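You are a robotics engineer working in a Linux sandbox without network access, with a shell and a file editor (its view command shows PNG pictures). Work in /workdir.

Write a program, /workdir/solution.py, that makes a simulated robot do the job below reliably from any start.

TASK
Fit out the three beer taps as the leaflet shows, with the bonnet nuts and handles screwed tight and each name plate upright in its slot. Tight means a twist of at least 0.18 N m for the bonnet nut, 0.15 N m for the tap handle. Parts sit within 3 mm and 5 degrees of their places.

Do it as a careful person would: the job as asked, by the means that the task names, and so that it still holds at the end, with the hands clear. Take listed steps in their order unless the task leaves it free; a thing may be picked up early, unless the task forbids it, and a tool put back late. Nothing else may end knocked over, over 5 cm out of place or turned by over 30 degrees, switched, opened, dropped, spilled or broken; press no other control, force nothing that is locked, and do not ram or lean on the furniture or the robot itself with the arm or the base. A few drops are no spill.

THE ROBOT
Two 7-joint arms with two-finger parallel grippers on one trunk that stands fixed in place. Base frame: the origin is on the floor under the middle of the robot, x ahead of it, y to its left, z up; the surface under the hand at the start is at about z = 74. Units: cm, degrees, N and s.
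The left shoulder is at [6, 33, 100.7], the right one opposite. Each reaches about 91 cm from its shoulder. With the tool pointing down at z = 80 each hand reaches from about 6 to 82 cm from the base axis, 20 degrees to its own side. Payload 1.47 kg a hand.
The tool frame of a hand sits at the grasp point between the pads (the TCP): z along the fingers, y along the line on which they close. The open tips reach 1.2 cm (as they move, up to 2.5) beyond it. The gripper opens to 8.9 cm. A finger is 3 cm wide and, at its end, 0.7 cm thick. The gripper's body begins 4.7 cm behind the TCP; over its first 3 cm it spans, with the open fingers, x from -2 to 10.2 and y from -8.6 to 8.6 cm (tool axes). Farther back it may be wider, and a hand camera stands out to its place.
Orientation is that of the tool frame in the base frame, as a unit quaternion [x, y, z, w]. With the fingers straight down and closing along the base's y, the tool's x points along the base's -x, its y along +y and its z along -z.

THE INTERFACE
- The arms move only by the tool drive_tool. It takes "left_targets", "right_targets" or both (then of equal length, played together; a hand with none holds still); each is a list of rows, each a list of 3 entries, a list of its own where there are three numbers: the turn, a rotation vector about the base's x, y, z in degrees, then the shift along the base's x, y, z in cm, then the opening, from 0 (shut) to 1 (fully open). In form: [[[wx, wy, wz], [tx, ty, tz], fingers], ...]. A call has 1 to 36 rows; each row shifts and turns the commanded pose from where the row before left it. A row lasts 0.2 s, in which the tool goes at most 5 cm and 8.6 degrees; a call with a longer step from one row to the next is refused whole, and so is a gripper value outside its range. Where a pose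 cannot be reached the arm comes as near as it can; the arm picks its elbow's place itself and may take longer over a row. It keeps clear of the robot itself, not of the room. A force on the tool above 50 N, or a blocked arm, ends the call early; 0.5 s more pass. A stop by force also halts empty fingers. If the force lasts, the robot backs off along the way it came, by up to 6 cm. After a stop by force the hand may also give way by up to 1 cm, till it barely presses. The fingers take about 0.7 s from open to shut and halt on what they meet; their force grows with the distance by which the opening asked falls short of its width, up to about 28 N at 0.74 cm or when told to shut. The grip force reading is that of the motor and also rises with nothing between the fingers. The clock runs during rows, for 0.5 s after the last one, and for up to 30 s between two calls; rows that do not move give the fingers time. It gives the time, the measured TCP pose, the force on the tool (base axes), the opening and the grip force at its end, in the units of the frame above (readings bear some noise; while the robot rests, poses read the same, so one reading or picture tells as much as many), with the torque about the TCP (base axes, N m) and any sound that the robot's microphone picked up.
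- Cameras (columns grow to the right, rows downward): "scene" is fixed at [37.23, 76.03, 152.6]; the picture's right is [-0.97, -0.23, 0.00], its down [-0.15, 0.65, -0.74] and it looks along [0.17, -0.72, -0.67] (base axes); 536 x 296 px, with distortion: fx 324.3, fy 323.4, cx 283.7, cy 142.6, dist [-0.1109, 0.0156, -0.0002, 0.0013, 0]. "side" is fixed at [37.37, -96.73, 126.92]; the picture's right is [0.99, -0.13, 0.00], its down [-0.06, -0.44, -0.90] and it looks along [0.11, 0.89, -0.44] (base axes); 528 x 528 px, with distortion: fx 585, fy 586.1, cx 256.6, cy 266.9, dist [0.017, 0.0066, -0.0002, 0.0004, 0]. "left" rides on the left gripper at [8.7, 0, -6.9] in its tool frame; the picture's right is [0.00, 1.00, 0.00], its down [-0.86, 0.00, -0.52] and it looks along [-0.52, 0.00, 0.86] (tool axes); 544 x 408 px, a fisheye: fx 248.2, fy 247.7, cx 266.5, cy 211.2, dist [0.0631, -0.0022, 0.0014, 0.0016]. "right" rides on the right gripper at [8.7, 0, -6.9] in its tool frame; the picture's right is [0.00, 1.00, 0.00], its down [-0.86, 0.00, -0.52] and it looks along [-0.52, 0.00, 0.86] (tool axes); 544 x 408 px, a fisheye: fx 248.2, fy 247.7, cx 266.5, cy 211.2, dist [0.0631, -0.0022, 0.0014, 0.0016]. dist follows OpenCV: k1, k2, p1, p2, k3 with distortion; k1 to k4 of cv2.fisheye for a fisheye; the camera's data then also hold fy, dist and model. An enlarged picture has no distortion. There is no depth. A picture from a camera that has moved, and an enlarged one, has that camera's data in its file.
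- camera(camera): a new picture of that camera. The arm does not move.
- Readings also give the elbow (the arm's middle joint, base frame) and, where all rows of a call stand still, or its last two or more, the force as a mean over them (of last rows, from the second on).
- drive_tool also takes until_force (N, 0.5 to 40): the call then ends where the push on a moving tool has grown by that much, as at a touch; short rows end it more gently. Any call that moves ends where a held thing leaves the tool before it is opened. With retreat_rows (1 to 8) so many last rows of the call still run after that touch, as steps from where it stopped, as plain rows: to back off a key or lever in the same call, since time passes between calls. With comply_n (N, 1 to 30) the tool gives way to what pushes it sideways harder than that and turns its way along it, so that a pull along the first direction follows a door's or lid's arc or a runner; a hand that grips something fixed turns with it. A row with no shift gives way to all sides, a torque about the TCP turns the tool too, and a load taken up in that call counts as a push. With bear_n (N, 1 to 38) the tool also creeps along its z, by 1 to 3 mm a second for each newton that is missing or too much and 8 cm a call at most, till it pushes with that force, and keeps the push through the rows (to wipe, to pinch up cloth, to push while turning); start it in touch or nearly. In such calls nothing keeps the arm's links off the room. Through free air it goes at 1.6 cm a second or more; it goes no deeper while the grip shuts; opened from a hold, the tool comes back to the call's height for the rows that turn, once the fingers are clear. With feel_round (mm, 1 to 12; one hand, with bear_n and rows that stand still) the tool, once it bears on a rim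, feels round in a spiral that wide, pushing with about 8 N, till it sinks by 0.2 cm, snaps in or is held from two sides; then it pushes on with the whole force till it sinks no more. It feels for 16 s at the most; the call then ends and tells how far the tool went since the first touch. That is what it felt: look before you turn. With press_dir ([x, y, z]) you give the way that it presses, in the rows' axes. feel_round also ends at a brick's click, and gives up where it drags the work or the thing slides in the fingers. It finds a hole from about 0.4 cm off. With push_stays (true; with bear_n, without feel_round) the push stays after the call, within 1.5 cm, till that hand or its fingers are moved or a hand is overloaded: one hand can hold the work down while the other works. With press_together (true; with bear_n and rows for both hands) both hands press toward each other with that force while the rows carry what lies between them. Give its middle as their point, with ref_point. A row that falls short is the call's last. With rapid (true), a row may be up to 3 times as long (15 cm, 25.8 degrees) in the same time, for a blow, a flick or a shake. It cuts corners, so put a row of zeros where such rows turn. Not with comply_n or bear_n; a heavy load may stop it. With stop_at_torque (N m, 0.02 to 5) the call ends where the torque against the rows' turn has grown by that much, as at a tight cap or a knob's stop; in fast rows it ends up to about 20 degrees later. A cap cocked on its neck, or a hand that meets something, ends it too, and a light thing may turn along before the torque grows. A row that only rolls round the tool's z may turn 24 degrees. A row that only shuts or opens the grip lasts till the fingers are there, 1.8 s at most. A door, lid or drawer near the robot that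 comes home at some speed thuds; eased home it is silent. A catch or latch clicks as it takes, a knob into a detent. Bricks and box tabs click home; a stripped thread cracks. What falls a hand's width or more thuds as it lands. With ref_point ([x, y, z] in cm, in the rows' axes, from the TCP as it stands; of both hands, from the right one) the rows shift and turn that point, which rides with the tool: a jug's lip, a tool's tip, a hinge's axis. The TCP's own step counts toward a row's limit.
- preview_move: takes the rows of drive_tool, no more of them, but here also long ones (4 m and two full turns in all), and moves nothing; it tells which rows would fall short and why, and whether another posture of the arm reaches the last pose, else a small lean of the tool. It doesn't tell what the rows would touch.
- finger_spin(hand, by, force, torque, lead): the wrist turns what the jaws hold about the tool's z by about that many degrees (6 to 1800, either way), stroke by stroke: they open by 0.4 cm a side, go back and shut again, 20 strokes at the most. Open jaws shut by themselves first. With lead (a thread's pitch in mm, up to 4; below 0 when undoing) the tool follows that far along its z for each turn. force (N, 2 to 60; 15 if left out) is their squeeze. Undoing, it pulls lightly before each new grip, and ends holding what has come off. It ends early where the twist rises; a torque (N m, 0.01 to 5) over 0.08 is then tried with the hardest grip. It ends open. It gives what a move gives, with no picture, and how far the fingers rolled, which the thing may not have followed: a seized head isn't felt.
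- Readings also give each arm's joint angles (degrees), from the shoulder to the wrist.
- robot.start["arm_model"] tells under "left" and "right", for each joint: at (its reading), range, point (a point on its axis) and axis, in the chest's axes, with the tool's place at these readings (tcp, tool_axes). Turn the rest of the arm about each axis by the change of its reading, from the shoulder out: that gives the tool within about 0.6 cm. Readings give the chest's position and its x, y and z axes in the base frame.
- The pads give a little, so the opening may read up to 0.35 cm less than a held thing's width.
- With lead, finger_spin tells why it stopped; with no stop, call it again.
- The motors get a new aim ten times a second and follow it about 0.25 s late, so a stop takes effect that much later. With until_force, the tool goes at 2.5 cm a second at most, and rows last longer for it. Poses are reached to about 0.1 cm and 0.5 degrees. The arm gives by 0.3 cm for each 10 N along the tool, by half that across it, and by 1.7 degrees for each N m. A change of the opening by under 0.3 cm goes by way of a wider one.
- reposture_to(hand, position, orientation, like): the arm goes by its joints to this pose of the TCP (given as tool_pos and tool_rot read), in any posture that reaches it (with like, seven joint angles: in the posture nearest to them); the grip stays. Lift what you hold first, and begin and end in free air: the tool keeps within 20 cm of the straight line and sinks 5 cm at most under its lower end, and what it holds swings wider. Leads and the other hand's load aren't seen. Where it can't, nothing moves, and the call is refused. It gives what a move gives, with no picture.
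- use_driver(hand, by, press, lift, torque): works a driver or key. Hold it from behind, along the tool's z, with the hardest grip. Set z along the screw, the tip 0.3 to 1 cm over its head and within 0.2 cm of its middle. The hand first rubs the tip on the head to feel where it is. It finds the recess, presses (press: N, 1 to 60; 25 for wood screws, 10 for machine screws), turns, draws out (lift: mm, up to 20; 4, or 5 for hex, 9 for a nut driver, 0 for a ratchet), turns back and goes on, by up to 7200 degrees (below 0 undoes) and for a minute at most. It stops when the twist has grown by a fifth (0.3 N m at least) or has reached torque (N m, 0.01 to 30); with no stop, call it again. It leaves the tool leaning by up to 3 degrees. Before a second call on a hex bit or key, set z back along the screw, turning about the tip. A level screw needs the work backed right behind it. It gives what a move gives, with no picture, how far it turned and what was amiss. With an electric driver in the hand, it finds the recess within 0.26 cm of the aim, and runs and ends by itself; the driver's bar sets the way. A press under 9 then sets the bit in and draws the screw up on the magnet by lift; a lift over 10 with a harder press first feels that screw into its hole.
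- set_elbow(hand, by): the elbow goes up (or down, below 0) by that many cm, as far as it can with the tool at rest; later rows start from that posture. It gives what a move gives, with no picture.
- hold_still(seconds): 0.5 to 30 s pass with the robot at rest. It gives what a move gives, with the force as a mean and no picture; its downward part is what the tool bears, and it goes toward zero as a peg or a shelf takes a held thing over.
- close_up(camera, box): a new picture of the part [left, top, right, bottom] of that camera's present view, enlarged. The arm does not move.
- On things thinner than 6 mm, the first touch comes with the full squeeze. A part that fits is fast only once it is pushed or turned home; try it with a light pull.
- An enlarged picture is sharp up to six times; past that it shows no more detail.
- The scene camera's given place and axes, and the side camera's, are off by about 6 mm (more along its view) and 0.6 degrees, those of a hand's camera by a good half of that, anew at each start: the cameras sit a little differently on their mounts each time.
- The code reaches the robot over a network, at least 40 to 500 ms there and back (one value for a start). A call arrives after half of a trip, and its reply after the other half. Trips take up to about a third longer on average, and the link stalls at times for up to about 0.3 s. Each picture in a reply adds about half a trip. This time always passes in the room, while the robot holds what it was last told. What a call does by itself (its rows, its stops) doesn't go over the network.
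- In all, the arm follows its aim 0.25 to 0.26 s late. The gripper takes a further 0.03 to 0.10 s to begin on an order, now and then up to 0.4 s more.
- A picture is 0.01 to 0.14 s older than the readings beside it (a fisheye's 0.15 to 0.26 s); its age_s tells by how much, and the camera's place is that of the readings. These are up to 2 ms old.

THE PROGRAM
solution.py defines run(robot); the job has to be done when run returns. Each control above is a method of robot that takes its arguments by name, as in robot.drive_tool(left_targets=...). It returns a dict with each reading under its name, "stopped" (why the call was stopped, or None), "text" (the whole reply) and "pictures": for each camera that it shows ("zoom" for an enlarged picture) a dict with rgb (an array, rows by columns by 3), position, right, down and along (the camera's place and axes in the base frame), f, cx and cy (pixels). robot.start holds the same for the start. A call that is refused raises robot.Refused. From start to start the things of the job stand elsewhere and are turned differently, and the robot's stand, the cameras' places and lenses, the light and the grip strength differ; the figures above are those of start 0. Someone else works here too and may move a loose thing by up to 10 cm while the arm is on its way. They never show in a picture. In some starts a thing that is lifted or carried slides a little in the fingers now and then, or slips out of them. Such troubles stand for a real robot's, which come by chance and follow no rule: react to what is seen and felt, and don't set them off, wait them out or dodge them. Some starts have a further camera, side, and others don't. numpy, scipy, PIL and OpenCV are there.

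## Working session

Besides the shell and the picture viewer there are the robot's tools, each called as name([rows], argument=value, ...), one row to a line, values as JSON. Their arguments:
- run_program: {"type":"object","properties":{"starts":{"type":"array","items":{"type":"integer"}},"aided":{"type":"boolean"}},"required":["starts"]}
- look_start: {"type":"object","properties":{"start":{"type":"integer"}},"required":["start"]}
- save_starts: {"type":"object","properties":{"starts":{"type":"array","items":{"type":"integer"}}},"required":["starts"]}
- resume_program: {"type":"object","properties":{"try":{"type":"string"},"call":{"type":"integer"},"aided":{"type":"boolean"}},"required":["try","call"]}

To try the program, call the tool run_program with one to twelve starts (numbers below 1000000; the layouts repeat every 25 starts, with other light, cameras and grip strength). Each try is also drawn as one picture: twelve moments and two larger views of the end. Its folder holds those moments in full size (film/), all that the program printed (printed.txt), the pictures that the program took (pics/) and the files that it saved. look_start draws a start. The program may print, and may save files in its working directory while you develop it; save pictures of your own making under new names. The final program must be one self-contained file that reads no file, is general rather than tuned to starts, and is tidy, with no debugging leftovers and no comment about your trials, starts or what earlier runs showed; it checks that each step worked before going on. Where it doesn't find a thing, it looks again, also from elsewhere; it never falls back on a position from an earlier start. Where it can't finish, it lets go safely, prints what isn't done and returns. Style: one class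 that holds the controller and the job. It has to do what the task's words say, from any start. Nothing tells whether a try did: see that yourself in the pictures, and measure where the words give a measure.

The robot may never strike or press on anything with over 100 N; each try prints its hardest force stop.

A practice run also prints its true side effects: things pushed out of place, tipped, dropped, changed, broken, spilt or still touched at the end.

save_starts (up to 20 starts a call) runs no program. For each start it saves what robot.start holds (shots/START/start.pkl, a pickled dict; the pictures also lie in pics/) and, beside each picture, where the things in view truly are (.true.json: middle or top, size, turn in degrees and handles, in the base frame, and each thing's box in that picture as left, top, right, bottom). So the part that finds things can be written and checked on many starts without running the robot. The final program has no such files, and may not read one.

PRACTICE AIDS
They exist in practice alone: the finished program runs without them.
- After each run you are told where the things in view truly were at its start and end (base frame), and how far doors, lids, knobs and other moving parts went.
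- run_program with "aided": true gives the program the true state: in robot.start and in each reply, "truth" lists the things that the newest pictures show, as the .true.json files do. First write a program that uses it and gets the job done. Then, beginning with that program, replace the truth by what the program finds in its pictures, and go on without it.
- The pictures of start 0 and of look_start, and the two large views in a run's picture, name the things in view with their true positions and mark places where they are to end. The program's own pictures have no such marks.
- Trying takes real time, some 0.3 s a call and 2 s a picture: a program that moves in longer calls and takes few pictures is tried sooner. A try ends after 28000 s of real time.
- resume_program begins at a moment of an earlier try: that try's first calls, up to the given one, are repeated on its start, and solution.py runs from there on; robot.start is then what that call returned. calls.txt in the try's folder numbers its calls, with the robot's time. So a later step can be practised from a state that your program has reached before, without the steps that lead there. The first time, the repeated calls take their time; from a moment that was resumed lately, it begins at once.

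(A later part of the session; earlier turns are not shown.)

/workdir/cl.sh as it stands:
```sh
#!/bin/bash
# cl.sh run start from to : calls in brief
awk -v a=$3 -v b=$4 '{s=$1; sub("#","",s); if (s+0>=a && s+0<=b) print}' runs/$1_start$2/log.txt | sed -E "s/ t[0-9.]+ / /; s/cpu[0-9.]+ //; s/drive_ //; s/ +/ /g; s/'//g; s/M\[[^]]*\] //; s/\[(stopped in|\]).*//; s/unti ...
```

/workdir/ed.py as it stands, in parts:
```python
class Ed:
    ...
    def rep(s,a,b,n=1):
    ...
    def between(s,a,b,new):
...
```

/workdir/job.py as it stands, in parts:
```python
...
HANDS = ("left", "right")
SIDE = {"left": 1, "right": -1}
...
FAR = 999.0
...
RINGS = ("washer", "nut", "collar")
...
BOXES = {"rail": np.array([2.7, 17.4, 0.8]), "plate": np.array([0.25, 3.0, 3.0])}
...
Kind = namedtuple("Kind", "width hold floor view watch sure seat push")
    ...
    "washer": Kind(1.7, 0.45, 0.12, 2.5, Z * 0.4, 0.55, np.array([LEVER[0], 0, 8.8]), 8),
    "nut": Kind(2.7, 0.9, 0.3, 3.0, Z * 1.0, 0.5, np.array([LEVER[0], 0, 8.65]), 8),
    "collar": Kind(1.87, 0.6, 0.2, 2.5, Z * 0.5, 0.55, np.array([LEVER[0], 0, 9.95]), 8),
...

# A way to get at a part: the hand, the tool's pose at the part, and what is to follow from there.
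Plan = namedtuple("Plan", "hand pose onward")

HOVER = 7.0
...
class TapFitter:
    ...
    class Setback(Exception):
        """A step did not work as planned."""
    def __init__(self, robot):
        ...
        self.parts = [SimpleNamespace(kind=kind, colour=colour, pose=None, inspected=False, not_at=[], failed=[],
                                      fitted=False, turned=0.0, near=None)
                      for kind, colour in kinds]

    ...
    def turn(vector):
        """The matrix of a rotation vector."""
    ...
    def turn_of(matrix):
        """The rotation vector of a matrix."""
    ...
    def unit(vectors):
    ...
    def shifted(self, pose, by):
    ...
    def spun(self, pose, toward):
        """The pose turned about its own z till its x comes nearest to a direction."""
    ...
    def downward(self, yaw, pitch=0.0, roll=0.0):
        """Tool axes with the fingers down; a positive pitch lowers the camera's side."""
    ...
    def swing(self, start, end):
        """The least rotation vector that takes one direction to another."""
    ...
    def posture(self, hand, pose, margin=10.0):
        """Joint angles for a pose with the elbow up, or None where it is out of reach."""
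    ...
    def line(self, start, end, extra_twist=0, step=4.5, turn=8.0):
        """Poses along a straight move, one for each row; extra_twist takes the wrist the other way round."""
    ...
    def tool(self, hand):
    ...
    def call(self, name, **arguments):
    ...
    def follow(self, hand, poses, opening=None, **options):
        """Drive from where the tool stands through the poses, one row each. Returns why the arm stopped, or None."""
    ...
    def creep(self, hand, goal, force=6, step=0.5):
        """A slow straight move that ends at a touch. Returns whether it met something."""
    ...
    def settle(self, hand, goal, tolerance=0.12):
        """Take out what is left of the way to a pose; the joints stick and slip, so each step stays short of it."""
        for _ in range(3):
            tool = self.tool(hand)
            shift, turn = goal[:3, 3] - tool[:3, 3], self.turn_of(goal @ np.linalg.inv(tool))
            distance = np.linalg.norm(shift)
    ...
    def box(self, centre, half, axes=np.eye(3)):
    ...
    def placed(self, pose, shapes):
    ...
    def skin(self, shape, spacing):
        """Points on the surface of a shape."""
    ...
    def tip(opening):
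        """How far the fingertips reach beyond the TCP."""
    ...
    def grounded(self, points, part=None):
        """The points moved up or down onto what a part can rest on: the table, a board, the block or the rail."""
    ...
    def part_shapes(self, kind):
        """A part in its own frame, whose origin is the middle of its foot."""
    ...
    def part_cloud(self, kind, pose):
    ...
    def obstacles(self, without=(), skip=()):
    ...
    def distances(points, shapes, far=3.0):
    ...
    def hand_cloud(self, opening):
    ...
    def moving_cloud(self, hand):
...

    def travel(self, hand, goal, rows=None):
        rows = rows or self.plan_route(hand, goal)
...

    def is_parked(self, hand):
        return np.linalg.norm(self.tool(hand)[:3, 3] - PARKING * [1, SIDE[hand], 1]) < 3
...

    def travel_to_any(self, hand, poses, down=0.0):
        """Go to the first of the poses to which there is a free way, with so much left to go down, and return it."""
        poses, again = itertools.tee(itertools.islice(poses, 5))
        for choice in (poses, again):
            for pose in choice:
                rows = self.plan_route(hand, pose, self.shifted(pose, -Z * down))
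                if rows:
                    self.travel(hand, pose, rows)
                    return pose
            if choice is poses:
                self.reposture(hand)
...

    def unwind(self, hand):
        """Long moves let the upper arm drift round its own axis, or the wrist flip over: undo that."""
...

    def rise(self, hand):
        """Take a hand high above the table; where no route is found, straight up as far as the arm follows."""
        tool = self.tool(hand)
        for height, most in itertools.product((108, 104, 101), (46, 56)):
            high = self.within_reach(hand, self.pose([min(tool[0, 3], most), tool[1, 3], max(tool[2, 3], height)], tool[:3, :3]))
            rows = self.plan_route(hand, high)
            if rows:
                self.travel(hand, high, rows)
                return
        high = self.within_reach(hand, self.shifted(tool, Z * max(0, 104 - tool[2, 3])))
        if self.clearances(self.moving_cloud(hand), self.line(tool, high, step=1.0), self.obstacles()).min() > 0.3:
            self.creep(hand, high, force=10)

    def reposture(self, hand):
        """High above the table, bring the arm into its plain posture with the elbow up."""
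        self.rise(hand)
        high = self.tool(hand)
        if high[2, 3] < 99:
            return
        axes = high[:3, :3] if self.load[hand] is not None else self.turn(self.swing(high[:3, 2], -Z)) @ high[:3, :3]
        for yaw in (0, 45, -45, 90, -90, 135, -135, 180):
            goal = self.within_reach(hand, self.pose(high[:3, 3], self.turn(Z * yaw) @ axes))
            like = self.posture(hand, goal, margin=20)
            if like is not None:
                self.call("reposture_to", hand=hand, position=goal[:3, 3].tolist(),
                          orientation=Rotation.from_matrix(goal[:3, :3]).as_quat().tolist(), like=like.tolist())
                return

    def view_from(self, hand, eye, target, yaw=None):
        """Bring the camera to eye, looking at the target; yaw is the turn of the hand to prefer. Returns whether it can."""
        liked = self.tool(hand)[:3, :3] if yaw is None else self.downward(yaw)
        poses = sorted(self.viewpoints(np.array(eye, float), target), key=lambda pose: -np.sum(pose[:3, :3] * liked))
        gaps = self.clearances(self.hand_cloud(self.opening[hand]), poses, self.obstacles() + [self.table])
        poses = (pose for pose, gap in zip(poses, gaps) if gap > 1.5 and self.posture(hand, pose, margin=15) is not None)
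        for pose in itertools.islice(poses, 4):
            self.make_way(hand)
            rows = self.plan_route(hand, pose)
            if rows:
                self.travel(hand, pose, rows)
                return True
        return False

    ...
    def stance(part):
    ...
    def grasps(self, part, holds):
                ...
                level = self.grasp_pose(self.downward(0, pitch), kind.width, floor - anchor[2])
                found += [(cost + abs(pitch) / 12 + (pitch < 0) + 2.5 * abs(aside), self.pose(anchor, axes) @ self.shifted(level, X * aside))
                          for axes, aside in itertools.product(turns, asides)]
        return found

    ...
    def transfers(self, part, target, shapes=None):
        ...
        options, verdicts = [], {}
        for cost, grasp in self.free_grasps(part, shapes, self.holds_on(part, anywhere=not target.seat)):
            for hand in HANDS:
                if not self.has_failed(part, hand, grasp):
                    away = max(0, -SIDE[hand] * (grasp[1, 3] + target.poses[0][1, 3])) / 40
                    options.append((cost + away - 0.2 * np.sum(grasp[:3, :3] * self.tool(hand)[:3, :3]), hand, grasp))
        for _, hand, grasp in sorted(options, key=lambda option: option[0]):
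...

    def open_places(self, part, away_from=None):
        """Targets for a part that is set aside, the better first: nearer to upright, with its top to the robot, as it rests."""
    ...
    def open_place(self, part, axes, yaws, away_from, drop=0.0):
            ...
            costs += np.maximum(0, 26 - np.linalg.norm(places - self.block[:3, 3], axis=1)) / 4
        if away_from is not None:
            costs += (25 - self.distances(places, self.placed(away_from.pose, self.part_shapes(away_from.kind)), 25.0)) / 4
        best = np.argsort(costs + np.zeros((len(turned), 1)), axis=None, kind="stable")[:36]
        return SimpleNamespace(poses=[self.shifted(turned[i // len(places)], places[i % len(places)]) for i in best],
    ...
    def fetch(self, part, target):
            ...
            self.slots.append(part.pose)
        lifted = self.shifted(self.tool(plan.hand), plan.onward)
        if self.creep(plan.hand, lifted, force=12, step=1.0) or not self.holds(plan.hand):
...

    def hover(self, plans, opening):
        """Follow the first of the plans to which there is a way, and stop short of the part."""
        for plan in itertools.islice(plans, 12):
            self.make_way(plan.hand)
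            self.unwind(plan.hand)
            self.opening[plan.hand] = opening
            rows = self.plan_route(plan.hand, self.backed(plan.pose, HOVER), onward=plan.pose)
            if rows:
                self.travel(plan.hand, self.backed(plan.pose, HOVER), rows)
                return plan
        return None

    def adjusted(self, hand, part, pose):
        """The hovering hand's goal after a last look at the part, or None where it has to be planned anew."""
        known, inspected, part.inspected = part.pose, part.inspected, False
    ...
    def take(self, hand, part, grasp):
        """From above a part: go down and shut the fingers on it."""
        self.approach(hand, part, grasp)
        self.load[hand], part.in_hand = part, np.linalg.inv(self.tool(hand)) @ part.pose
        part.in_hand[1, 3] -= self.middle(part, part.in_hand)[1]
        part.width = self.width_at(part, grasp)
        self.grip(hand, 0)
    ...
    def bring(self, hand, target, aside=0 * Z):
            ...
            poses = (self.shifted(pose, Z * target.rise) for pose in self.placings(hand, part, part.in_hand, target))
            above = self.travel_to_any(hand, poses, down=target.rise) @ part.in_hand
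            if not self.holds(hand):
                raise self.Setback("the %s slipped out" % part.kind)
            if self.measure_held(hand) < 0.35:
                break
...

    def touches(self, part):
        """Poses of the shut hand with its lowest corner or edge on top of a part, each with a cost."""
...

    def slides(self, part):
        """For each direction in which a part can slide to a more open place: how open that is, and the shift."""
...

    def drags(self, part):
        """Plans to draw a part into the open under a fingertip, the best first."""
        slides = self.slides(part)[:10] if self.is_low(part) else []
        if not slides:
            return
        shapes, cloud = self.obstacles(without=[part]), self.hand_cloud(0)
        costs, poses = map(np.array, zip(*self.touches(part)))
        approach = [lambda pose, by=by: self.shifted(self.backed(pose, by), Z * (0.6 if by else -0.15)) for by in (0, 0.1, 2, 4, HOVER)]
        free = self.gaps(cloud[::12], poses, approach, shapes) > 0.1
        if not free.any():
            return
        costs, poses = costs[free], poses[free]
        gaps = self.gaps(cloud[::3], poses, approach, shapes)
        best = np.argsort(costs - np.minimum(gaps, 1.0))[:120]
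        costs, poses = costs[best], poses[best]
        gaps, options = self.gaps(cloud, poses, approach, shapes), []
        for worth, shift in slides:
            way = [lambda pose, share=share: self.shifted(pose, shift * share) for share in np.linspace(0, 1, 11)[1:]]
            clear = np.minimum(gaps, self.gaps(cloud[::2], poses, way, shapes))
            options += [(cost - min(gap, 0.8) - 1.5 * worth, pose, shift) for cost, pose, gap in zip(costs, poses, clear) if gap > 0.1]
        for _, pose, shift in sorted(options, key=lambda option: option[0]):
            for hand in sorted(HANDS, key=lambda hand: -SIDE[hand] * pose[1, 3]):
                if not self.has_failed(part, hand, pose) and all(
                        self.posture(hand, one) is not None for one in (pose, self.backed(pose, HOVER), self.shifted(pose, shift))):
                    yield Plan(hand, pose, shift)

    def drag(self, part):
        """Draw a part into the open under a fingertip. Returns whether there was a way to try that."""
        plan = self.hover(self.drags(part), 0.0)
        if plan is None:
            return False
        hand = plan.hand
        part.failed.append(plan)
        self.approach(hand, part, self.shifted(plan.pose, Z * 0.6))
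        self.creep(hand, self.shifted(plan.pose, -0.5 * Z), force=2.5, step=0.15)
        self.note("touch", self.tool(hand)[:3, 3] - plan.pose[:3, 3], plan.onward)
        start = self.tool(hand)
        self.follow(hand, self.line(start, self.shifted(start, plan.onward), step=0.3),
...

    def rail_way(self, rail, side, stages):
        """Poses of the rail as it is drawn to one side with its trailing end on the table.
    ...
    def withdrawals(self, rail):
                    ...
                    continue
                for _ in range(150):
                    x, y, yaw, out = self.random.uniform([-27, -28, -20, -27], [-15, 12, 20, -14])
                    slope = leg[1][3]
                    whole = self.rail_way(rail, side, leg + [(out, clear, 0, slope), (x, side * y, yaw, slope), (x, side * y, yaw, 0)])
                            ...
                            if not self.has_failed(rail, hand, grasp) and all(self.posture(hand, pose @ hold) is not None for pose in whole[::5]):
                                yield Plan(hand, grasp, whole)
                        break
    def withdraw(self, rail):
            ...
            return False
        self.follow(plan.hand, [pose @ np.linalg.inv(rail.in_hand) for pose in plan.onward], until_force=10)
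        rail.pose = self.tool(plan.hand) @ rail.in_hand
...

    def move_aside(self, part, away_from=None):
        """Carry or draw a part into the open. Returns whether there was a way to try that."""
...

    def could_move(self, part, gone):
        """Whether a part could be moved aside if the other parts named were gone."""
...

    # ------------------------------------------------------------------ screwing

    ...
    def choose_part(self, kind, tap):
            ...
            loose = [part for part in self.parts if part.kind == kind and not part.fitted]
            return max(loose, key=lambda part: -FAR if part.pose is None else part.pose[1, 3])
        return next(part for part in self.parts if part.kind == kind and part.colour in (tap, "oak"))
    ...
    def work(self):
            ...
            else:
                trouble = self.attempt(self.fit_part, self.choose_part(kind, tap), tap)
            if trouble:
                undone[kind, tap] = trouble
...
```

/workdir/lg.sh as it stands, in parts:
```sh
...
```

```bash
cd /workdir; for a in "22 176 178" "22 294 296" "22 521 523" "22 528 529" "22 607 609" "13 813 815" "13 244 248" "13 537 541" "16 140 144" "22 503 507" "22 552 556"; do echo "-- $a"; ./cl.sh 026 $a 170; done
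```

```text
-- 22 176 178
 #176 l rows1 rel[-17.55 -16.6 2.64] z[ 0.21 -0.14 -0.97] op5.99 F[0.9, 0.3, -0.1] j[ 46 29 4 119 -18 19 -147] 
 #177 l rows4 {uf: 12} rel[-17.51 -16.64 6.67] z[ 0.21 -0.14 -0.97] op5.99 F[-0.2, -0.9, -0.7] j[ 44 24 7 119 -16 24 -149] 
 #178 l rows36 rel[-10.42 -8.7 19.88] z[ 0.68 -0.09 -0.73] op0.0 F[0.8, -0.2, -0.9] j[ 46 4 -3 128 -67 25 -12] SR 19 : the held thing left the tool; 
#178 SETBACK the left arm did not arrive
-- 22 294 296
 #294 repost l rows0 rel[-18.16 10.07 34.33] z[ 0. 0. -1.] op2.8 F[0.6, -0.3, 0.9] j[ 25 -17 1 115 0 82 47] 
 #295 l rows11 rel[-25.5 45.99 32.04] z[ 0. -0. -1.] op2.8 F[-1.0, 0.4, 0.4] j[ 8 -33 -32 127 -17 83 13] 
 #296 r rows27 rel[-28.94 0.28 22.2 ] z[ 0.88 -0. -0.47] op0.0 F[0.7, -0.5, 0.1] j[-13 -78 87 142 33 32 160] ["right hand out of reach, approached as far as the arm can: 
#296 SETBACK the right arm did not arrive
#296 free washer [-9.74 11.69 0.8 ]
-- 22 521 523
 #521 r rows1 rel[-23.26 -3.24 2.99] z[ 0.23 0.13 -0.97] op2.64 F[-0.1, -0.5, 0.8] j[ 56 16 -6 141 -19 10 -142] 
 #522 r rows4 {uf: 12} rel[-23.33 -3.27 7. ] z[ 0.22 0.13 -0.97] op2.64 F[0.2, 0.5, -0.3] j[ 54 9 -4 141 -16 17 -145] 
 #523 r rows36 rel[-22.93 -2.78 18.82] z[ 0.25 0.11 -0.96] op0.0 F[0.0, 0.2, -0.1] j[ 52 -5 0 134 -12 38 -141] SR 7 : the held thing left the tool; 
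#523 SETBACK the right arm did not arrive
-- 22 528 529
 #529 l rows6 rel[-38.01 -13.05 21.08] z[ 0.49 0.37 -0.79] op3.83 F[0.3, -0.2, 0.4] j[-22 -38 94 116 2 73 111] [left hand out of reach, approached as far as the arm can: 
#529 SETBACK the left arm did not arrive
-- 22 607 609
 #607 r rows1 rel[-20.37 -9.19 3.01] z[ 0.23 0.13 -0.97] op2.64 F[0.4, 0.0, -0.3] j[ 53 13 -11 146 -8 6 -160] 
 #608 r rows4 {uf: 12} rel[-20.43 -9.27 7.12] z[ 0.23 0.13 -0.97] op2.64 F[0.3, 0.4, 0.0] j[ 53 5 -11 146 -9 14 -159] 
 #609 r rows36 rel[-15.91 -5.17 18.82] z[ 0.57 -0.14 -0.81] op0.0 F[-0.3, 0.5, -0.2] j[ 49 2 3 128 -49 46 -27] SR 18 : the held thing left the tool; 
#609 SETBACK the right arm did not arrive
-- 13 813 815
 #813 l rows1 rel[-16.58 25.84 8.5 ] z[-0. -0.01 -1. ] op2.73 F[-0.6, 0.7, 0.0] j[ 19 -14 -27 157 -11 37 -59] 
 #814 l rows4 {uf: 12} rel[-16.63 25.97 12.47] z[-0. -0. -1.] op2.73 F[-0.1, 0.2, -0.8] j[ 18 -21 -25 154 -12 46 -58] 
 #815 l rows11 rel[-9.96 13.38 23.2 ] z[-0.01 0. -1. ] op0.03 F[-0.8, -1.0, -1.0] j[ 25 -14 -12 130 -3 64 -45] SR 10 : the held thing left the tool; 
#815 SETBACK the left arm did not arrive
-- 13 244 248
 #244 l rows1 rel[8.64 3.69 2.96] z[-0.18 0.18 -0.97] op2.71 F[0.0, -0.6, 0.8] j[ 16 50 6 74 -11 70 -20] 
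 #245 l rows4 {uf: 12} rel[8.62 3.79 7.08] z[-0.18 0.18 -0.97] op2.71 F[0.1, 0.1, -0.3] j[ 16 47 6 73 -11 74 -20] 
 #246 l rows14 rel[-8.37 3.77 33.95] z[-0.18 0.18 -0.97] op2.71 F[0.0, 0.4, -0.6] j[ 18 6 10 90 -5 99 -18] 
 #247 repost l rows0 rel[-8.35 3.77 33.96] z[-0.18 0.18 -0.97] op2.71 F[0.1, -1.0, -0.8] j[ 18 6 10 90 -5 99 -18] 
#247 SETBACK no free way for the left arm
 #248 l rows4 {uf: 12} rel[-8.37 3.66 37.9 ] z[-0.19 0.18 -0.97] op2.71 F[0.3, -0.1, -0.9] j[ 18 7 10 82 -6 106 -18] 
-- 13 537 541
 #537 l rows1 rel[-15.11 0.38 3.02] z[ 0.2 0.68 -0.71] op2.68 F[-0.2, 0.2, -0.4] j[ 34 28 18 121 -46 72 -23] 
 #538 l rows4 {uf: 12} rel[-15.09 0.49 6.92] z[ 0.2 0.68 -0.71] op2.68 F[-0.2, -0.1, 0.0] j[ 33 23 20 122 -44 75 -27] 
 #539 l rows9 rel[-15.15 0.46 34.17] z[ 0.2 0.68 -0.71] op2.68 F[0.1, -0.4, -0.3] j[ 32 2 23 103 -35 105 -52] 
 #540 repost l rows0 rel[-15.14 0.47 34.14] z[ 0.2 0.68 -0.71] op2.68 F[0.6, -0.8, 0.0] j[ 32 2 23 103 -35 105 -52] 
#540 SETBACK no free way for the left arm
 #541 l rows4 {uf: 12} rel[-15.21 0.44 38.16] z[ 0.2 0.68 -0.71] op2.68 F[-0.6, 0.5, -0.4] j[ 32 2 23 96 -36 110 -55] 
-- 16 140 144
 #140 r rows1 rel[-14.95 -6.04 2.15] z[ 0. 0. -1.] op5.99 F[-0.4, -0.7, 0.9] j[ 55 23 -19 127 14 32 27] 
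 #141 r rows4 {uf: 12} rel[-15.03 -6.04 6.17] z[ 0. 0.01 -1. ] op5.99 F[0.5, -0.2, 0.0] j[ 56 17 -21 126 10 38 30] 
 #142 r rows9 rel[-14.99 -6.12 34.05] z[-0. 0. -1.] op5.99 F[0.4, 0.5, 0.1] j[ 56 0 -20 99 0 82 37] 
 #143 repost r rows0 rel[-14.99 -6.12 34.04] z[ 0. 0. -1.] op5.99 F[-0.7, 0.0, 0.6] j[ 56 0 -20 99 0 82 37] 
#143 SETBACK no free way for the right arm
 #144 r rows4 {uf: 12} rel[-14.97 -6.16 38.09] z[ 0. 0. -1.] op5.99 F[-0.5, 0.5, -0.1] j[ 55 1 -20 91 0 88 37] 
-- 22 503 507
 #503 r rows1 rel[-20.36 -6.2 3.01] z[ 0.22 0.13 -0.97] op2.64 F[-0.6, 0.6, 0.7] j[ 162 -32 -120 135 -71 30 -111] 
 #504 r rows4 {uf: 12} rel[-20.37 -6.27 7.07] z[ 0.22 0.13 -0.97] op2.64 F[0.5, -0.2, -0.3] j[ 153 -27 -110 137 -60 32 -119] 
 #505 r rows8 rel[-20.34 -6.16 34.07] z[ 0.22 0.12 -0.97] op2.64 F[-0.6, -0.3, -1.1] j[ 121 -32 -58 114 -37 73 -137] 
 #506 repost r rows0 rel[-20.31 -6.13 34.05] z[ 0.07 0.25 -0.97] op2.64 F[0.4, 0.7, -0.5] j[ 41 -12 0 115 9 65 144] 
#506 SETBACK no free way for the right arm
 #507 r rows4 {uf: 12} rel[-20.32 -6.16 38.07] z[ 0.07 0.25 -0.97] op2.64 F[-0.3, 0.0, 0.2] j[ 41 -12 0 108 8 71 145] 
-- 22 552 556
 #552 r rows1 rel[-22.88 -3.34 3.05] z[ 0.23 0.12 -0.97] op2.64 F[0.2, 0.3, -0.6] j[-56 -46 112 134 72 34 156] 
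 #553 r rows4 {uf: 12} rel[-22.85 -3.31 7.14] z[ 0.23 0.12 -0.97] op2.64 F[0.1, 0.5, -1.0] j[-50 -44 103 135 65 38 160] 
 #554 r rows15 rel[-22.92 -3.36 33.98] z[ 0.23 0.12 -0.97] op2.64 F[-0.6, 0.3, 0.0] j[-38 -48 62 113 44 79 169] 
 #555 repost r rows0 rel[-22.92 -3.31 34.03] z[ 0.22 0.12 -0.97] op2.64 F[0.5, -0.3, 0.4] j[ 49 -12 2 116 -6 64 -153] 
#555 SETBACK no free way for the right arm
#555 ===== fit_part nut green
 #556 r rows4 {uf: 12} rel[-22.86 -3.44 37.92] z[ 0.22 0.12 -0.97] op2.64 F[-0.2, 0.4, -0.6] j[ 49 -12 2 109 -6 70 -154] 
```

```bash
cd /workdir; grep -vE '^   #' runs/026_start13/log.txt | awk '{s=$1; sub("#","",s); if (s+0>=221 && s+0<=640) print}' | sed -E 's/ t[0-9.]+//; s/  +/ /g' | grep -v "seen nut  0.0 " | cut -c1-130 | uniq | head -70
```

```text
#221 DROP nut [-0.97 7.1 23.31]
#221 SETBACK dropped
#236 seen nut 0.89 moved [ 0.32 -0.77 1.39] [-100.54 42.08 100.58] true [-0.02 -0.07 0.01]
#236 free nut [8.35 4.14 1.39]
#238 seen nut 0.98 moved [-0.03 -0.05 0.01] [-0. -0. 0.37] true [ 0.01 -0.01 -0. ]
#247 SETBACK no free way for the left arm
#266 seen nut 0.86 moved [ 0.51 -0.72 1.4 ] [-101.17 41.35 101.21] true [0.03 0.01 0. ]
#266 free nut [-9. 3.85 1.4 ]
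#271 touch [ 0.04 0.01 -0.16] [-7.5 -0. 0. ]
#280 seen nut 0.00 moved [-1.42 0.66 -0.09] [ 0.01 -0.03 148.37] true [ 7.38 0.38 -0.01]
#294 seen nut 0.83 moved [ 0.3 -0.9 1.36] [-98.59 44.29 98.62] true [-0.01 0.03 -0.06]
#294 free nut [-9.46 3.14 1.36]
#300 touch [-0.1 -0.04 -0.14] [-6.76 1.81 0. ]
#309 seen nut 0.00 moved [-2.66 -0.43 -0.05] [ -0.02 0.01 -152.43] true [ 6.94 -0.91 0.09]
#326 seen nut 0.68 moved [ 0.53 -1.01 1.35] [-93.43 49.74 93.43] true [-0.04 0.04 0.05]
#326 free nut [-10.03 2.52 1.35]
#334 touch [-0.1 0.02 -0.12] [-6.28 1.68 0. ]
#344 seen nut 0.00 moved [-0.39 0.69 -0.03] [-0. -0. 76.07] true [ 6.44 -1.71 0.09]
#359 seen nut 0.85 moved [ 0.37 -0.84 1.39] [-86.76 56.01 86.78] true [-0.03 0.03 0.01]
#359 free nut [-10.65 2.04 1.39]
#369 touch [ 0.02 0.1 -0.18] [-6.28 1.68 0. ]
#378 seen nut 0.00 moved [-0.47 1.56 -0.07] [ -0. -0.01 121.71] true [ 6.39 -1.58 0.09]
#395 seen nut 0.84 moved [ 0.32 -1.03 1.35] [-81.41 60.54 81.42] true [0. 0.01 0.05]
#395 free nut [-10.57 1.85 1.35]
#404 touch [ 0.05 0.03 -0.12] [-6.28 1.68 0. ]
#413 seen nut 0.00 moved [ 0.17 -0.51 -0.04] [-0.01 -0. 5.19] true [ 5.19 -0.88 0.09]
#430 seen nut 0.84 moved [ 0.24 -0.98 1.4 ] [-79.56 61.98 79.59] true [ 0.04 -0. -0. ]
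#430 free nut [-10.61 1.87 1.4 ]
#440 touch [ 0.04 0.06 -0.16] [-6.28 1.68 0. ]
#449 seen nut 0.00 moved [ 1.07 0.31 -0.09] [ -0.01 -0.03 104.03] true [ 3.74 -0.54 0.09]
#466 seen nut 0.77 moved [ 0.21 -1.06 1.32] [-74.86 65.51 74.86] true [-0.05 0.09 0.08]
#466 SETBACK the nut could not be brought to its seat
#466 free nut [-12.02 1.68 1.32]
#472 touch [-0.03 -0.05 -0.13] [-4.33 2.5 0. ]
#481 seen nut 0.10 moved [ 1.35 1.06 -0.01] [ 0. 0. 147.11] true [ 1.81 -1.92 0.09]
#495 seen nut 0.87 moved [-0.24 -0.82 1.34] [-63.07 73.02 63.09] true [ 0.02 -0.03 0.06]
#495 free nut [-13.39 1.6 1.34]
#504 touch [-0.08 0.02 -0.04] [-2.83 2.83 0. ]
#513 seen nut 0.20 moved [ 1.69 -0.83 -0.03] [-0.02 -0. 31.04] true [ 0.29 -1.84 0.09]
#528 seen nut 0.88 moved [-0.25 -0.79 1.33] [-57.9 75.85 57.89] true [ 0.02 -0.02 0.07]
#528 free nut [-14.79 1.69 1.33]
#532 seen nut 0.93 moved [-0.01 0.04 0.08] [-0. 0. -1.34] true [ 0. -0.06 -0.01]
#540 SETBACK no free way for the left arm
#559 seen nut 0.80 moved [-0.04 -0.98 1.31] [-58.46 75.58 58.43] true [ 0.02 -0.04 0.09]
#559 free nut [-14.89 1.81 1.31]
#561 seen nut 0.91 moved [-0.03 0.13 0.09] [-0. 0. -2.96] true [-0. -0.16 -0. ]
#568 seen nut held 1.00 moved [ 0.12 -0.12 -0.03] [-0.18 -0.31 -0.02] true [ 0.04 0.12 -0.02]
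#574 seen nut 0.75 moved [0.42 0.24 0.02] [0. 0.01 1.09] true [-0.06 0.01 0.07]
#583 seen nut held 0.97 moved [-0.1 -0.08 0.13] [-0.17 0.52 -0. ] true [0.11 0.11 0. ]
#584 put nut [-0.02 -0.03 -0.04]
#587 seen nut 0.98 moved [-0.08 -0.05 0.07] [ 0.06 0.17 -0. ] true [ 0.09 0. -0.02]
#592 stroke 307 False
#597 stroke 605 False
#601 stroke 904 False
#606 stroke 1203 False
#610 stroke 1504 False
#614 stroke 1807 False
#619 stroke 2096 False
#622 spin the twist at the wrist rose to the torque asked for 112.0 3
#627 TESTED nut [(2.0, 83.0)] [(2.0, 83.0)] the twist at the wrist rose to the torque asked for 0.0
#629 seen nut 0.88 moved [0.03 0.02 0.08] [ 0.2 -0.08 0. ] true [-0.01 -0.07 -0.07]
#629 ===== fit_part nut green
#634 seen nut 0.79 moved [-0.01 -0.21 0.01] [-0. -0.01 -0.01] true [ 0.03 -0.02 -0.01]
```

```bash
cd /workdir; ./lg.sh 026 24 90; echo; ./lg.sh 026 16 90; echo; ./lg.sh 026 10 90
```

```text
40 = rail None|57 free handle [-12.5 -4.5 4.75]|77 = plate green|87 DROP plate [ 0.07 0.07 21.09]|87 SETBACK dropped|110 free plate [ 2.12 -2.62 11.8 ]|110 SETBACK there is no way to take the plate|110 free plate [ 2.12 -2.62 11.8 ]|110 SETBACK there is no way to take the plate|110 free plate [ 2.12 -2.62 11.8 ]|110 SETBACK there is no way to take the plate|110 free plate [ 2.12 -2.62 11.8 ]|110 SETBACK there is no way to take the plate|110 = plate blue|129 = plate red|143 = washer red|160 = washer green|177 = washer blue|196 = nut red|215 SETBACK the nut did not come up|244 DROP nut [-7.68 9.93 20.32]|244 SETBACK dropped|291 SETBACK the fingers met something beside the nut|347 TESTED nut [(115.0, 83.0)] [(115.0, 83.0)] the twist at the wrist rose to the torque a|349 = nut green|359 DROP nut [-3.66 -7.47 23.58]|359 SETBACK dropped|398 free nut [ 4.75 -16.11 1. ]|398 SETBACK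 there is no way to take the nut|398 free nut [ 4.75 -16.11 1. ]|398 SETBACK there is no way to take the nut|398 free nut [ 4.75 -16.11 1. ]|398 SETBACK there is no way to take the nut|398 free nut [ 4.75 -16.11 1. ]|398 SETBACK there is no way to take the nut|398 = nut blue|398 free nut [ 4.75 -16.11 1. ]|398 SETBACK there is no way to take the nut|398 free nut [ 4.75 -16.11 1. ]|398 SETBACK there is no way to take the nut|398 free nut [ 4.75 -16.11 1. ]|398 SETBACK there is no way to take the nut|398 free nut [ 4.75 -16.11 1. ]|398 SETBACK there is no way to take the nut|398 free nut [ 4.75 -16.11 1. ]|398 SETBACK there is no way to take the nut|398 = collar red|417 = handle red|465 TESTED handle [(-38.0, 89.8)] [(-36.0, 89.8)] the twist at the wrist rose to the torqu|

38 free collar [ 4.4 -3. 0.54]|51 SETBACK the fingers met something beside the collar|51 free collar [ 4.55 -2.99 0.59]|71 = rail None|86 = plate green|96 DROP plate [-0.19 0.12 17.68]|96 SETBACK dropped|115 free plate [-13.48 -6.1 1.24]|123 touch [ 0. 0.02 -0.43] [-4.5 -0. 0. ]|132 free plate [-14.88 -5.91 0.25]|143 SETBACK no free way for the right arm|165 = plate blue|180 = plate red|196 = washer red|214 = washer green|230 = washer blue|244 = nut red|265 DROP nut [-8.56 6.48 20.34]|265 SETBACK dropped|342 TESTED nut [(122.0, 83.0)] [(122.0, 83.0)] the twist at the wrist rose to the torque a|344 = nut green|355 DROP nut [-7.97 -0.04 17.18]|355 SETBACK dropped|419 free nut [-6.97 -8.95 1.45]|419 SETBACK there is no way to take the nut|419 free nut [-6.97 -8.95 1.45]|419 SETBACK there is no way to take the nut|419 free nut [-6.97 -8.95 1.45]|419 SETBACK there is no way to take the nut|419 free nut [-6.97 -8.95 1.45]|419 SETBACK there is no way to take the nut|419 = nut blue|419 free nut [-6.97 -8.95 1.45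]|419 SETBACK there is no way to take the nut|419 free nut [-6.97 -8.95 1.45]|419 SETBACK there is no way to take the nut|419 free nut [-6.97 -8.95 1.45]|419 SETBACK there is no way to take the nut|419 free nut [-6.97 -8.95 1.45]|419 SETBACK there is no way to take the nut|419 free nut [-6.97 -8.95 1.45]|419 SETBACK there is no way to take the nut|419 = collar red|436 = handle red|483 TESTED handle [(36.0, 89.8)] [(36.0, 89.8)] the twist at the wrist rose to the torque |

40 free handle [ 4.64 49.51 1.24]|66 = rail None|66 free rail [-7. 6. 0.8]|73 blockers [('nut', array([-18., -2., 1.])), ('handle', array([-23., 3., 1.]))]|116 free rail [-6.7 5.92 0.8 ]|116 blockers [('handle', array([-23., -3., 1.]))]|139 free rail [-6.7 5.92 0.8 ]|139 blockers [('handle', array([-23., 6., 1.]))]|163 free rail [-6.7 5.92 0.8 ]|163 blockers [('handle', array([-7., 29., 1.])), ('handle', array([-23., 0., 1.]))]|210 free rail [-6.7 5.92 0.8 ]|210 blockers [('handle', array([-23., 6., 1.]))]|232 free rail [-6.7 5.92 0.8 ]|232 blockers [('handle', array([-23., 0., 1.]))]|252 SETBACK the rail could not be brought to its seat|252 free rail [-6.7 5.92 0.8 ]|252 blockers [('handle', array([-23., 6., 1.]))]|275 free rail [-6.7 5.92 0.8 ]|275 blockers [('washer', array([-12., 27., 0.])), ('washer', array([-18., 22., 0.])), ('co|341 free rail [-6.7 5.92 0.8 ]|377 = plate green|388 DROP plate [-0.43 -0.06 20.68]|388 SETBACK dropped|404 free plate [15.02 -4.61 0.24]|404 SETBACK there is no way to take the plate|404 free plate [15.02 -4.61 0.24]|404 SETBACK there is no way to take the plate|404 free plate [15.02 -4.61 0.24]|404 SETBACK there is no way to take the plate|404 free plate [15.02 -4.61 0.24]|404 SETBACK there is no way to take the plate|404 = plate blue|419 = plate red|435 = washer red|450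 = washer green|467 = washer blue|483 = nut red|493 DROP nut [-7.98 10.28 17.37]|493 SETBACK dropped|582 TESTED nut [(50.0, 83.0)] [(48.0, 83.0)] the twist at the wrist rose to the torque ask|584 = nut green|598 DROP nut [-14.88 -10.85 17.55]|598 SETBACK dropped|651 SETBACK the nut did not go home|696 SETBACK the nut does not get tight|707 SETBACK the nut does not get tight|752 SETBACK the nut does not get tight|752 = nut blue|808 = collar red|824 = collar blue|840 = handle red|890 TESTED handle [(-100.0, 89.8)] [(-100.0, 89.8)] the twist at the wrist rose to the tor|892 = handle blue|
```

```bash
cd /workdir; cp job.py job_v4.py; cat ed.py; python - <<'E'
from ed import Ed
with Ed() as e:
    e.rep('"nut": Kind(2.7, 0.9, 0.3, 3.0, Z * 1.0, 0.5,','"nut": Kind(2.7, 0.9, 0.3, 3.0, Z * 1.0, 0.6,')
    # plans
    e.rep('''# A way to get at a part: the hand, the tool's pose at the part, and what is to follow from there.
Plan = namedtuple("Plan", "hand pose onward")''','''# A way to get at a part: the hand, the tool's pose at the part, and the tool's shift or the part's poses that follow.
Plan = namedtuple("Plan", "hand pose shift way", defaults=(None, ()))''')
    e.rep('lifted = self.shifted(self.tool(plan.hand), plan.onward)','lifted = self.shifted(self.tool(plan.hand), plan.shift)')
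    e.rep('yield Plan(hand, grasp, whole)','yield Plan(hand, grasp, way=whole)')
    e.rep('for pose in plan.onward], until_force=10)','for pose in plan.way], until_force=10)')
    e.rep('''                for _ in range(150):
                    x, y, yaw, out = self.random.uniform([-27, -28, -20, -27], [-15, 12, 20, -14])
''','''                for x, y, yaw, out in np.random.default_rng(0).uniform([-27, -28, -20, -27], [-15, 12, 20, -14], (200, 4)):
''')
    # blockers go out of the swept way
    e.rep('''        if away_from is not None:
            costs += (25 - self.distances(places, self.placed(away_from.pose, self.part_shapes(away_from.kind)), 25.0)) / 4
''','''        costs += (25 - self.distances(places, away_from, 25.0)) / 4
''')
    e.rep('def open_places(self, part, away_from=None):','def open_places(self, part, away_from=()):')
    e.rep('def move_aside(self, part, away_from=None):','def move_aside(self, part, away_from=()):')
    e.between('    def could_move(self, part, gone):','    # ------------------------------------------------------------------ screwing','''    def way_out(self, part, gone):
        """A plan by which a part could be moved aside if the other parts named were gone, or None."""
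        poses = [other.pose for other in gone]
        for other in gone:
            other.pose = None
        transfers = (plan for place in self.open_places(part) for plan in self.transfers(part, place))
        plan = next(itertools.chain(transfers, self.drags(part), self.withdrawals(part)), None)
        for other, pose in zip(gone, poses):
            other.pose = pose
        return plan

    def free(self, part):
        """Move a part that cannot be taken to its seat, or else those that are in the way."""
        if self.move_aside(part):
            return
        others = [other for other in self.parts if other is not part and other.pose is not None and not other.fitted and other.kind != "plate"]
        cloud = self.part_cloud(part.kind, part.pose)
        gaps = [self.distances(cloud, self.placed(other.pose, self.part_shapes(other.kind)), 25.0).min() for other in others]
        blockers = [others[i] for i in np.argsort(gaps) if gaps[i] < 25]
        plan = self.way_out(part, blockers) if blockers else None
        if plan is None:
            raise self.Setback("there is no way to take the %s" % part.kind)
        for other in blockers[::-1]:
            rest = [one for one in blockers if one is not other]
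            simpler = self.way_out(part, rest) if rest else None
            if simpler is not None:
                blockers, plan = rest, simpler
        self.note("blockers", [(other.kind, (self.middle(other) - self.block[:3, 3]).round()) for other in blockers])
        swept = [shape for pose in (part.pose, *plan.way[::3]) for shape in self.placed(pose, self.part_shapes(part.kind))]
        for other in blockers:
            self.move_aside(other, away_from=swept)

''')
E
grep -n "way_out\|could_move\|\.onward" job.py
```

```text
class Ed:
    def __init__(s,f='/workdir/job.py'): s.f=f; s.s=open(f).read()
    def rep(s,a,b,n=1):
        assert s.s.count(a)==n,(a,s.s.count(a)); s.s=s.s.replace(a,b)
    def between(s,a,b,new):
        assert s.s.count(a)==1,(a,s.s.count(a)); i=s.s.index(a); k=s.s.index(b,i+1); s.s=s.s[:i]+new+s.s[k:]
    def __enter__(s): return s
    def __exit__(s,t,*a):
        if t is None: compile(s.s,s.f,'exec'); open(s.f,'w').write(s.s)
1623:        self.note("touch", self.tool(hand)[:3, 3] - plan.pose[:3, 3], plan.onward)
1625:        self.follow(hand, self.line(start, self.shifted(start, plan.onward), step=0.3),
1703:    def way_out(self, part, gone):
1722:        plan = self.way_out(part, blockers) if blockers else None
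1727:            simpler = self.way_out(part, rest) if rest else None
```

```bash
cd /workdir; python - <<'E'
from ed import Ed
with Ed() as e:
    e.between('    def touches(self, part):','    def slides(self, part):','''    def leaning(self):
        """Tool axes with the fingers down or leaning in any direction, each with a cost."""
        leans = [0 * Z] + [self.turn(Z * bearing) @ Y * lean for lean in (12, 22, 32, 42, 52, 62) for bearing in range(0, 360, 15)]
        return [(np.linalg.norm(lean) / 200, self.turn(lean) @ self.downward(0)) for lean in leans]

    def touches(self, part):
        """Poses of the shut hand with its lowest corner or edge on top of a part, each with a cost."""
        top = np.array([*self.middle(part)[:2], self.part_cloud(part.kind, part.pose)[:, 2].max()])
        tips = np.array([[x, y, self.tip(0) - 0.05] for x in (-1.35, 1.35) for y in (-0.7, 0.7)])
        slippery = part.kind not in RINGS or self.stance(part) == 1
        for (cost, axes), yaw in itertools.product(self.leaning(), range(0, 360, 15)):
            axes = axes @ self.turn(Z * yaw)
            heights = tips @ axes[2]
            lowest = tips[heights < heights.min() + 0.15]
            for aside in (0, 1, -1) if np.ptp(lowest[:, 0]) else (0,):
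                yield (cost + 1.5 * slippery + 0.05 * len(lowest) + 0.15 * abs(aside),
                       self.pose(top - axes @ (lowest.mean(0) + X * aside), axes))

    def hooks(self, part, direction):
        """Poses of the shut hand with a flat side of its fingers just behind a part that is to go in a direction, each with a cost."""
        frame = self.pose(self.grounded(self.middle(part), part), np.array([direction, np.cross(Z, direction), Z]).T)
        cloud = self.part_cloud(part.kind, np.linalg.inv(frame) @ part.pose)
        cloud = cloud[np.abs(cloud[:, 1]) < 1.7]
        rear, top = cloud[:, 0].min() - 0.25, cloud[:, 2].max()
        depth = max(0.3, top - 0.7)
        fingers = self.skin(self.box(Z * (self.tip(0) - 1.5), [1.55, 0.7, 1.5]), 0.25)
        for (cost, axes), yaw in itertools.product(self.leaning(), range(0, 360, 90)):
            axes = self.spun(self.pose(axes=axes), np.cross(Y, axes[:, 2]))[:3, :3] @ self.turn(Z * yaw)
            points = fingers @ axes.T
            points = points[points[:, 2] < points[:, 2].min() + top - depth + 0.3]
            front = points[points[:, 0] > points[:, 0].max() - 0.3]
            place = [rear - front[:, 0].max(), -front[:, 1].mean(), depth - points[:, 2].min()]
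            yield cost + 1.1 - 0.2 * np.ptp(front[:, 1]), frame @ self.pose(place, axes)

    def clear_contacts(self, contacts, shapes, count):
        """The best of the contacts to which the shut hand can come, each with its cost, its pose and its gap to the shapes."""
        cloud = self.hand_cloud(0)
        approach = [lambda pose, by=by: self.shifted(self.backed(pose, by), Z * (0.6 if by else -0.15)) for by in (0, 0.1, 2, 4, HOVER)]
        costs, poses = map(np.array, zip(*contacts))
        for thinning, keep in ((12, len(poses)), (3, count), (1, count)):
            gaps = self.gaps(cloud[::thinning], poses, approach, shapes)
            best = [i for i in np.argsort(costs - np.minimum(gaps, 1.0)) if gaps[i] > 0.1][:keep]
            costs, poses, gaps = costs[best], poses[best], gaps[best]
            if not best:
                break
        return list(zip(costs, poses, gaps))

''')
    e.between('    def drags(self, part):','    def rail_way(self, rail, side, stages):','''    def drags(self, part):
        """Plans to draw a part into the open with the fingertips behind it or on it, the best first."""
        slides = self.slides(part)[:10] if self.is_low(part) else []
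        shapes, options = self.obstacles(without=[part]), []
        on_top = self.clear_contacts(self.touches(part), shapes, 120) if slides else []
        for worth, shift in slides:
            contacts = on_top + self.clear_contacts(self.hooks(part, self.unit(shift)), shapes, 50)
            way = [lambda pose, share=share: self.shifted(pose, shift * share) for share in np.linspace(0, 1, 11)[1:]]
            gaps = self.gaps(self.hand_cloud(0)[::2], [pose for _, pose, _ in contacts], way, shapes) if contacts else []
            options += [(cost - min(gap, onward, 0.8) - 1.5 * worth, pose, shift)
                        for (cost, pose, gap), onward in zip(contacts, gaps) if onward > 0.1]
        for _, pose, shift in sorted(options, key=lambda option: option[0]):
            for hand in sorted(HANDS, key=lambda hand: -SIDE[hand] * pose[1, 3]):
                if not self.has_failed(part, hand, pose) and all(
                        self.posture(hand, one) is not None for one in (pose, self.backed(pose, HOVER), self.shifted(pose, shift))):
                    yield Plan(hand, pose, shift)

    def drag(self, part):
        """Draw a part into the open with the fingertips. Returns whether there was a way to try that."""
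        plan = self.hover(self.drags(part), 0.0)
        if plan is None:
            return False
        hand = plan.hand
        part.failed.append(plan)
        self.approach(hand, part, self.shifted(plan.pose, Z * 0.6))
        touching = self.creep(hand, self.shifted(plan.pose, -0.5 * Z), force=2.5, step=0.15)
        self.note("touch", touching, self.tool(hand)[:3, 3] - plan.pose[:3, 3], plan.shift, plan.pose[:3, 3] - self.middle(part), plan.pose[:3, 2])
        start = self.tool(hand)
        pressure = {"bear_n": 7 if part.kind == "rail" else 4, "press_dir": [0, 0, -1]} if touching else {}
        self.follow(hand, self.line(start, self.shifted(start, plan.shift), step=0.3), until_force=12, **pressure)
        part.pose, part.inspected = self.shifted(part.pose, (self.tool(hand) - start)[:3, 3] * [1, 1, 0]), False
        self.creep(hand, self.shifted(self.tool(hand), 1.2 * Z - 0.4 * self.unit(plan.shift)), force=12)
        self.back_away(hand)
        self.locate(part)
        return True

''')
    # grasps: pad contact, touch down
    e.rep('''                found += [(cost + abs(pitch) / 12 + (pitch < 0) + 2.5 * abs(aside), self.pose(anchor, axes) @ self.shifted(level, X * aside))
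                          for axes, aside in itertools.product(turns, asides)]
''','''                for aside in asides:
                    pose = self.shifted(level, X * aside)
                    x, _, z = np.linalg.inv(pose)[:3, 3]
                    if aside == 0 or min(1.55 - abs(x), self.tip(kind.width) - z) > 0.25:
                        found += [(cost + abs(pitch) / 12 + (pitch < 0) + 2.5 * abs(aside), self.pose(anchor, axes) @ pose) for axes in turns]
''')
    e.rep('''        self.approach(hand, part, grasp)
        self.load[hand], part.in_hand''','''        self.approach(hand, part, grasp)
        if np.ptp(self.part_cloud(part.kind, part.pose)[:, 2]) < 0.7 or part.kind == "washer" and grasp[2, 2] > -0.9:
            self.creep(hand, self.shifted(grasp, -0.8 * Z), force=2.5, step=0.15)
        self.load[hand], part.in_hand''')
    # cost of the lean at the target
    e.rep('''        for cost, grasp in self.free_grasps(part, shapes, self.holds_on(part, anywhere=not target.seat)):
            for hand in HANDS:
''','''        for cost, grasp in self.free_grasps(part, shapes, self.holds_on(part, anywhere=not target.seat)):
            lean = np.degrees(np.arccos(np.clip(-target.poses[0][2, :3] @ part.pose[:3, :3].T @ grasp[:3, 2], -1, 1)))
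            cost += max(0, lean - 45) / 6 * (abs(target.poses[0][2, 2]) > 0.5 or part.kind in BOXES)
            for hand in HANDS:
''')
    # reposture toward the goal
    e.between('    def travel_to_any(self, hand, poses, down=0.0):','    def unwind(self, hand):','''    def travel_to_any(self, hand, poses, down=0.0):
        """Go to the first of the poses to which there is a free way, with so much left to go down, and return it."""
        poses, again = itertools.tee(itertools.islice(poses, 5))
        for choice in (poses, again):
            for pose in choice:
                if (choice is poses or self.reposture(hand, pose)) and self.go_to(hand, pose, self.shifted(pose, -Z * down)):
                    return pose
        raise self.Setback("no free way for the %s arm" % hand)

''')
    e.between('    def travel(self, hand, goal, rows=None):','    def is_parked(self, hand):','''    def go_to(self, hand, goal, onward=None):
        """Go to a pose from which the arm can go onward. Returns False where there is no free way."""
        rows = self.plan_route(hand, goal, onward)
        if rows:
            self.travel(hand, goal, rows)
        return bool(rows)

    def travel(self, hand, goal, rows):
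        stopped = self.follow(hand, rows + [goal] * 2)
        error = np.linalg.inv(goal) @ self.tool(hand)
        if self.load[hand] is not None and not self.holds(hand):
            raise self.Setback("the %s slipped out" % self.load[hand].kind)
        if stopped or np.linalg.norm(error[:3, 3]) > 1.5 or np.linalg.norm(self.turn_of(error)) > 5:
            raise self.Setback("the %s arm did not arrive" % hand)

''')
    e.rep('''            above = self.travel_to_any(hand, poses, down=target.rise) @ part.in_hand
            if not self.holds(hand):
                raise self.Setback("the %s slipped out" % part.kind)
''','''            above = self.travel_to_any(hand, poses, down=target.rise) @ part.in_hand
''')
    e.between('    def rise(self, hand):','    def view_from(self, hand, eye, target, yaw=None):','''    def rise(self, hand):
        """Take a hand high above the table; where no route is found, straight up as far as the arm follows."""
        tool = self.tool(hand)
        for height, most in itertools.product((108, 104, 101), (46, 56)):
            high = self.within_reach(hand, self.pose([min(tool[0, 3], most), tool[1, 3], max(tool[2, 3], height)], tool[:3, :3]))
            if self.go_to(hand, high):
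                return
        high = self.within_reach(hand, self.shifted(tool, Z * max(0, 104 - tool[2, 3])))
        if self.clearances(self.moving_cloud(hand), self.line(tool, high, step=1.0), self.obstacles()).min() > 0.3:
            self.creep(hand, high, force=10)

    def reposture(self, hand, goal=None):
        """High above the table, bring the arm into its plain posture with the elbow up, turned for a goal if one is given.

        Returns whether that could be done."""
        self.rise(hand)
        high = self.tool(hand)
        if goal is None:
            axes = high[:3, :3] if self.load[hand] is not None else self.turn(self.swing(high[:3, 2], -Z)) @ high[:3, :3]
            poses = [self.pose(high[:3, 3], self.turn(Z * yaw) @ axes) for yaw in (0, 45, -45, 90, -90, 135, -135, 180)]
        else:
            poses = [self.pose([x, goal[1, 3], z], goal[:3, :3]) for z in (106, 102) for x in (46, 52, 40)]
        for pose in poses if high[2, 3] > 99 else []:
            pose = self.within_reach(hand, pose)
            like = self.posture(hand, pose, margin=20 if goal is None else 10)
            if like is not None:
                with contextlib.suppress(self.Setback):
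                    self.call("reposture_to", hand=hand, position=pose[:3, 3].tolist(),
                              orientation=Rotation.from_matrix(pose[:3, :3]).as_quat().tolist(), like=like.tolist())
                    return True
        return False

''')
    e.rep('''            self.make_way(hand)
            rows = self.plan_route(hand, pose)
            if rows:
                self.travel(hand, pose, rows)
                return True
''','''            self.make_way(hand)
            if self.go_to(hand, pose):
                return True
''')
    e.between('    def hover(self, plans, opening):','    def adjusted(self, hand, part, pose):','''    def hover(self, plans, opening):
        """Follow the first of the plans to which there is a way, and stop short of the part."""
        plans, again = itertools.tee(plans)
        for choice, count in ((plans, 12), (again, 3)):
            for plan in itertools.islice(choice, count):
                above = self.backed(plan.pose, HOVER)
                self.make_way(plan.hand)
                self.unwind(plan.hand)
                self.opening[plan.hand] = opening
                if (choice is plans or self.reposture(plan.hand, above)) and self.go_to(plan.hand, above, plan.pose):
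                    return plan
        return None

''')
    e.rep('''        for _ in range(3):
            if not tight:
                reply''','''        for _ in range(5):
            if not tight:
                reply''')
    # given up rings
    e.rep('''fitted=False, turned=0.0, near=None)''','''fitted=False, given_up=False, turned=0.0, near=None)''')
    e.rep('''key=lambda part: -FAR if part.pose is None else part.pose[1, 3])''','''key=lambda part: (not part.given_up, -FAR if part.pose is None else part.pose[1, 3]))''')
    e.rep('''                trouble = self.attempt(self.fit_part, self.choose_part(kind, tap), tap)
''','''                part = self.choose_part(kind, tap)
                trouble = self.attempt(self.fit_part, part, tap)
                part.given_up = bool(trouble)
''')
E
grep -n "self.travel(\|\.reposture(" job.py; sed -n '/def recover/,/def attempt/p' job.py
```

```text
885:            self.travel(hand, goal, rows)
912:                if (choice is poses or self.reposture(hand, pose)) and self.go_to(hand, pose, self.shifted(pose, -Z * down)):
920:            self.reposture(hand)
1456:                if (choice is plans or self.reposture(plan.hand, above)) and self.go_to(plan.hand, above, plan.pose):
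    def recover(self):
        """After a setback, get the hands empty and clear."""
        for hand, part in self.load.items():
            if self.holds(hand):
                self.creep(hand, self.shifted(self.tool(hand), Z * 4), force=12, step=1.0)
            if self.holds(hand):
                places = (place for place in self.open_places(part) if self.can_place(hand, part, part.in_hand, place))
                with contextlib.suppress(self.Setback, StopIteration):
                    self.set_aside(hand, next(places))
                self.lower(hand)
            if self.load[hand] is not None:
                self.load[hand] = None
                self.lose(part, self.tool(hand)[:3, 3])
                self.back_away(hand)

    def lower(self, hand):
        """Bring what a hand still holds straight down until it rests on something, and open the fingers."""
        if self.holds(hand):
            self.creep(hand, self.shifted(self.tool(hand), Z * (TABLE - self.tool(hand)[2, 3])), force=3)
            self.grip(hand, self.load[hand].width + SLACK)

    def attempt(self, step, *arguments, tries=5):
```

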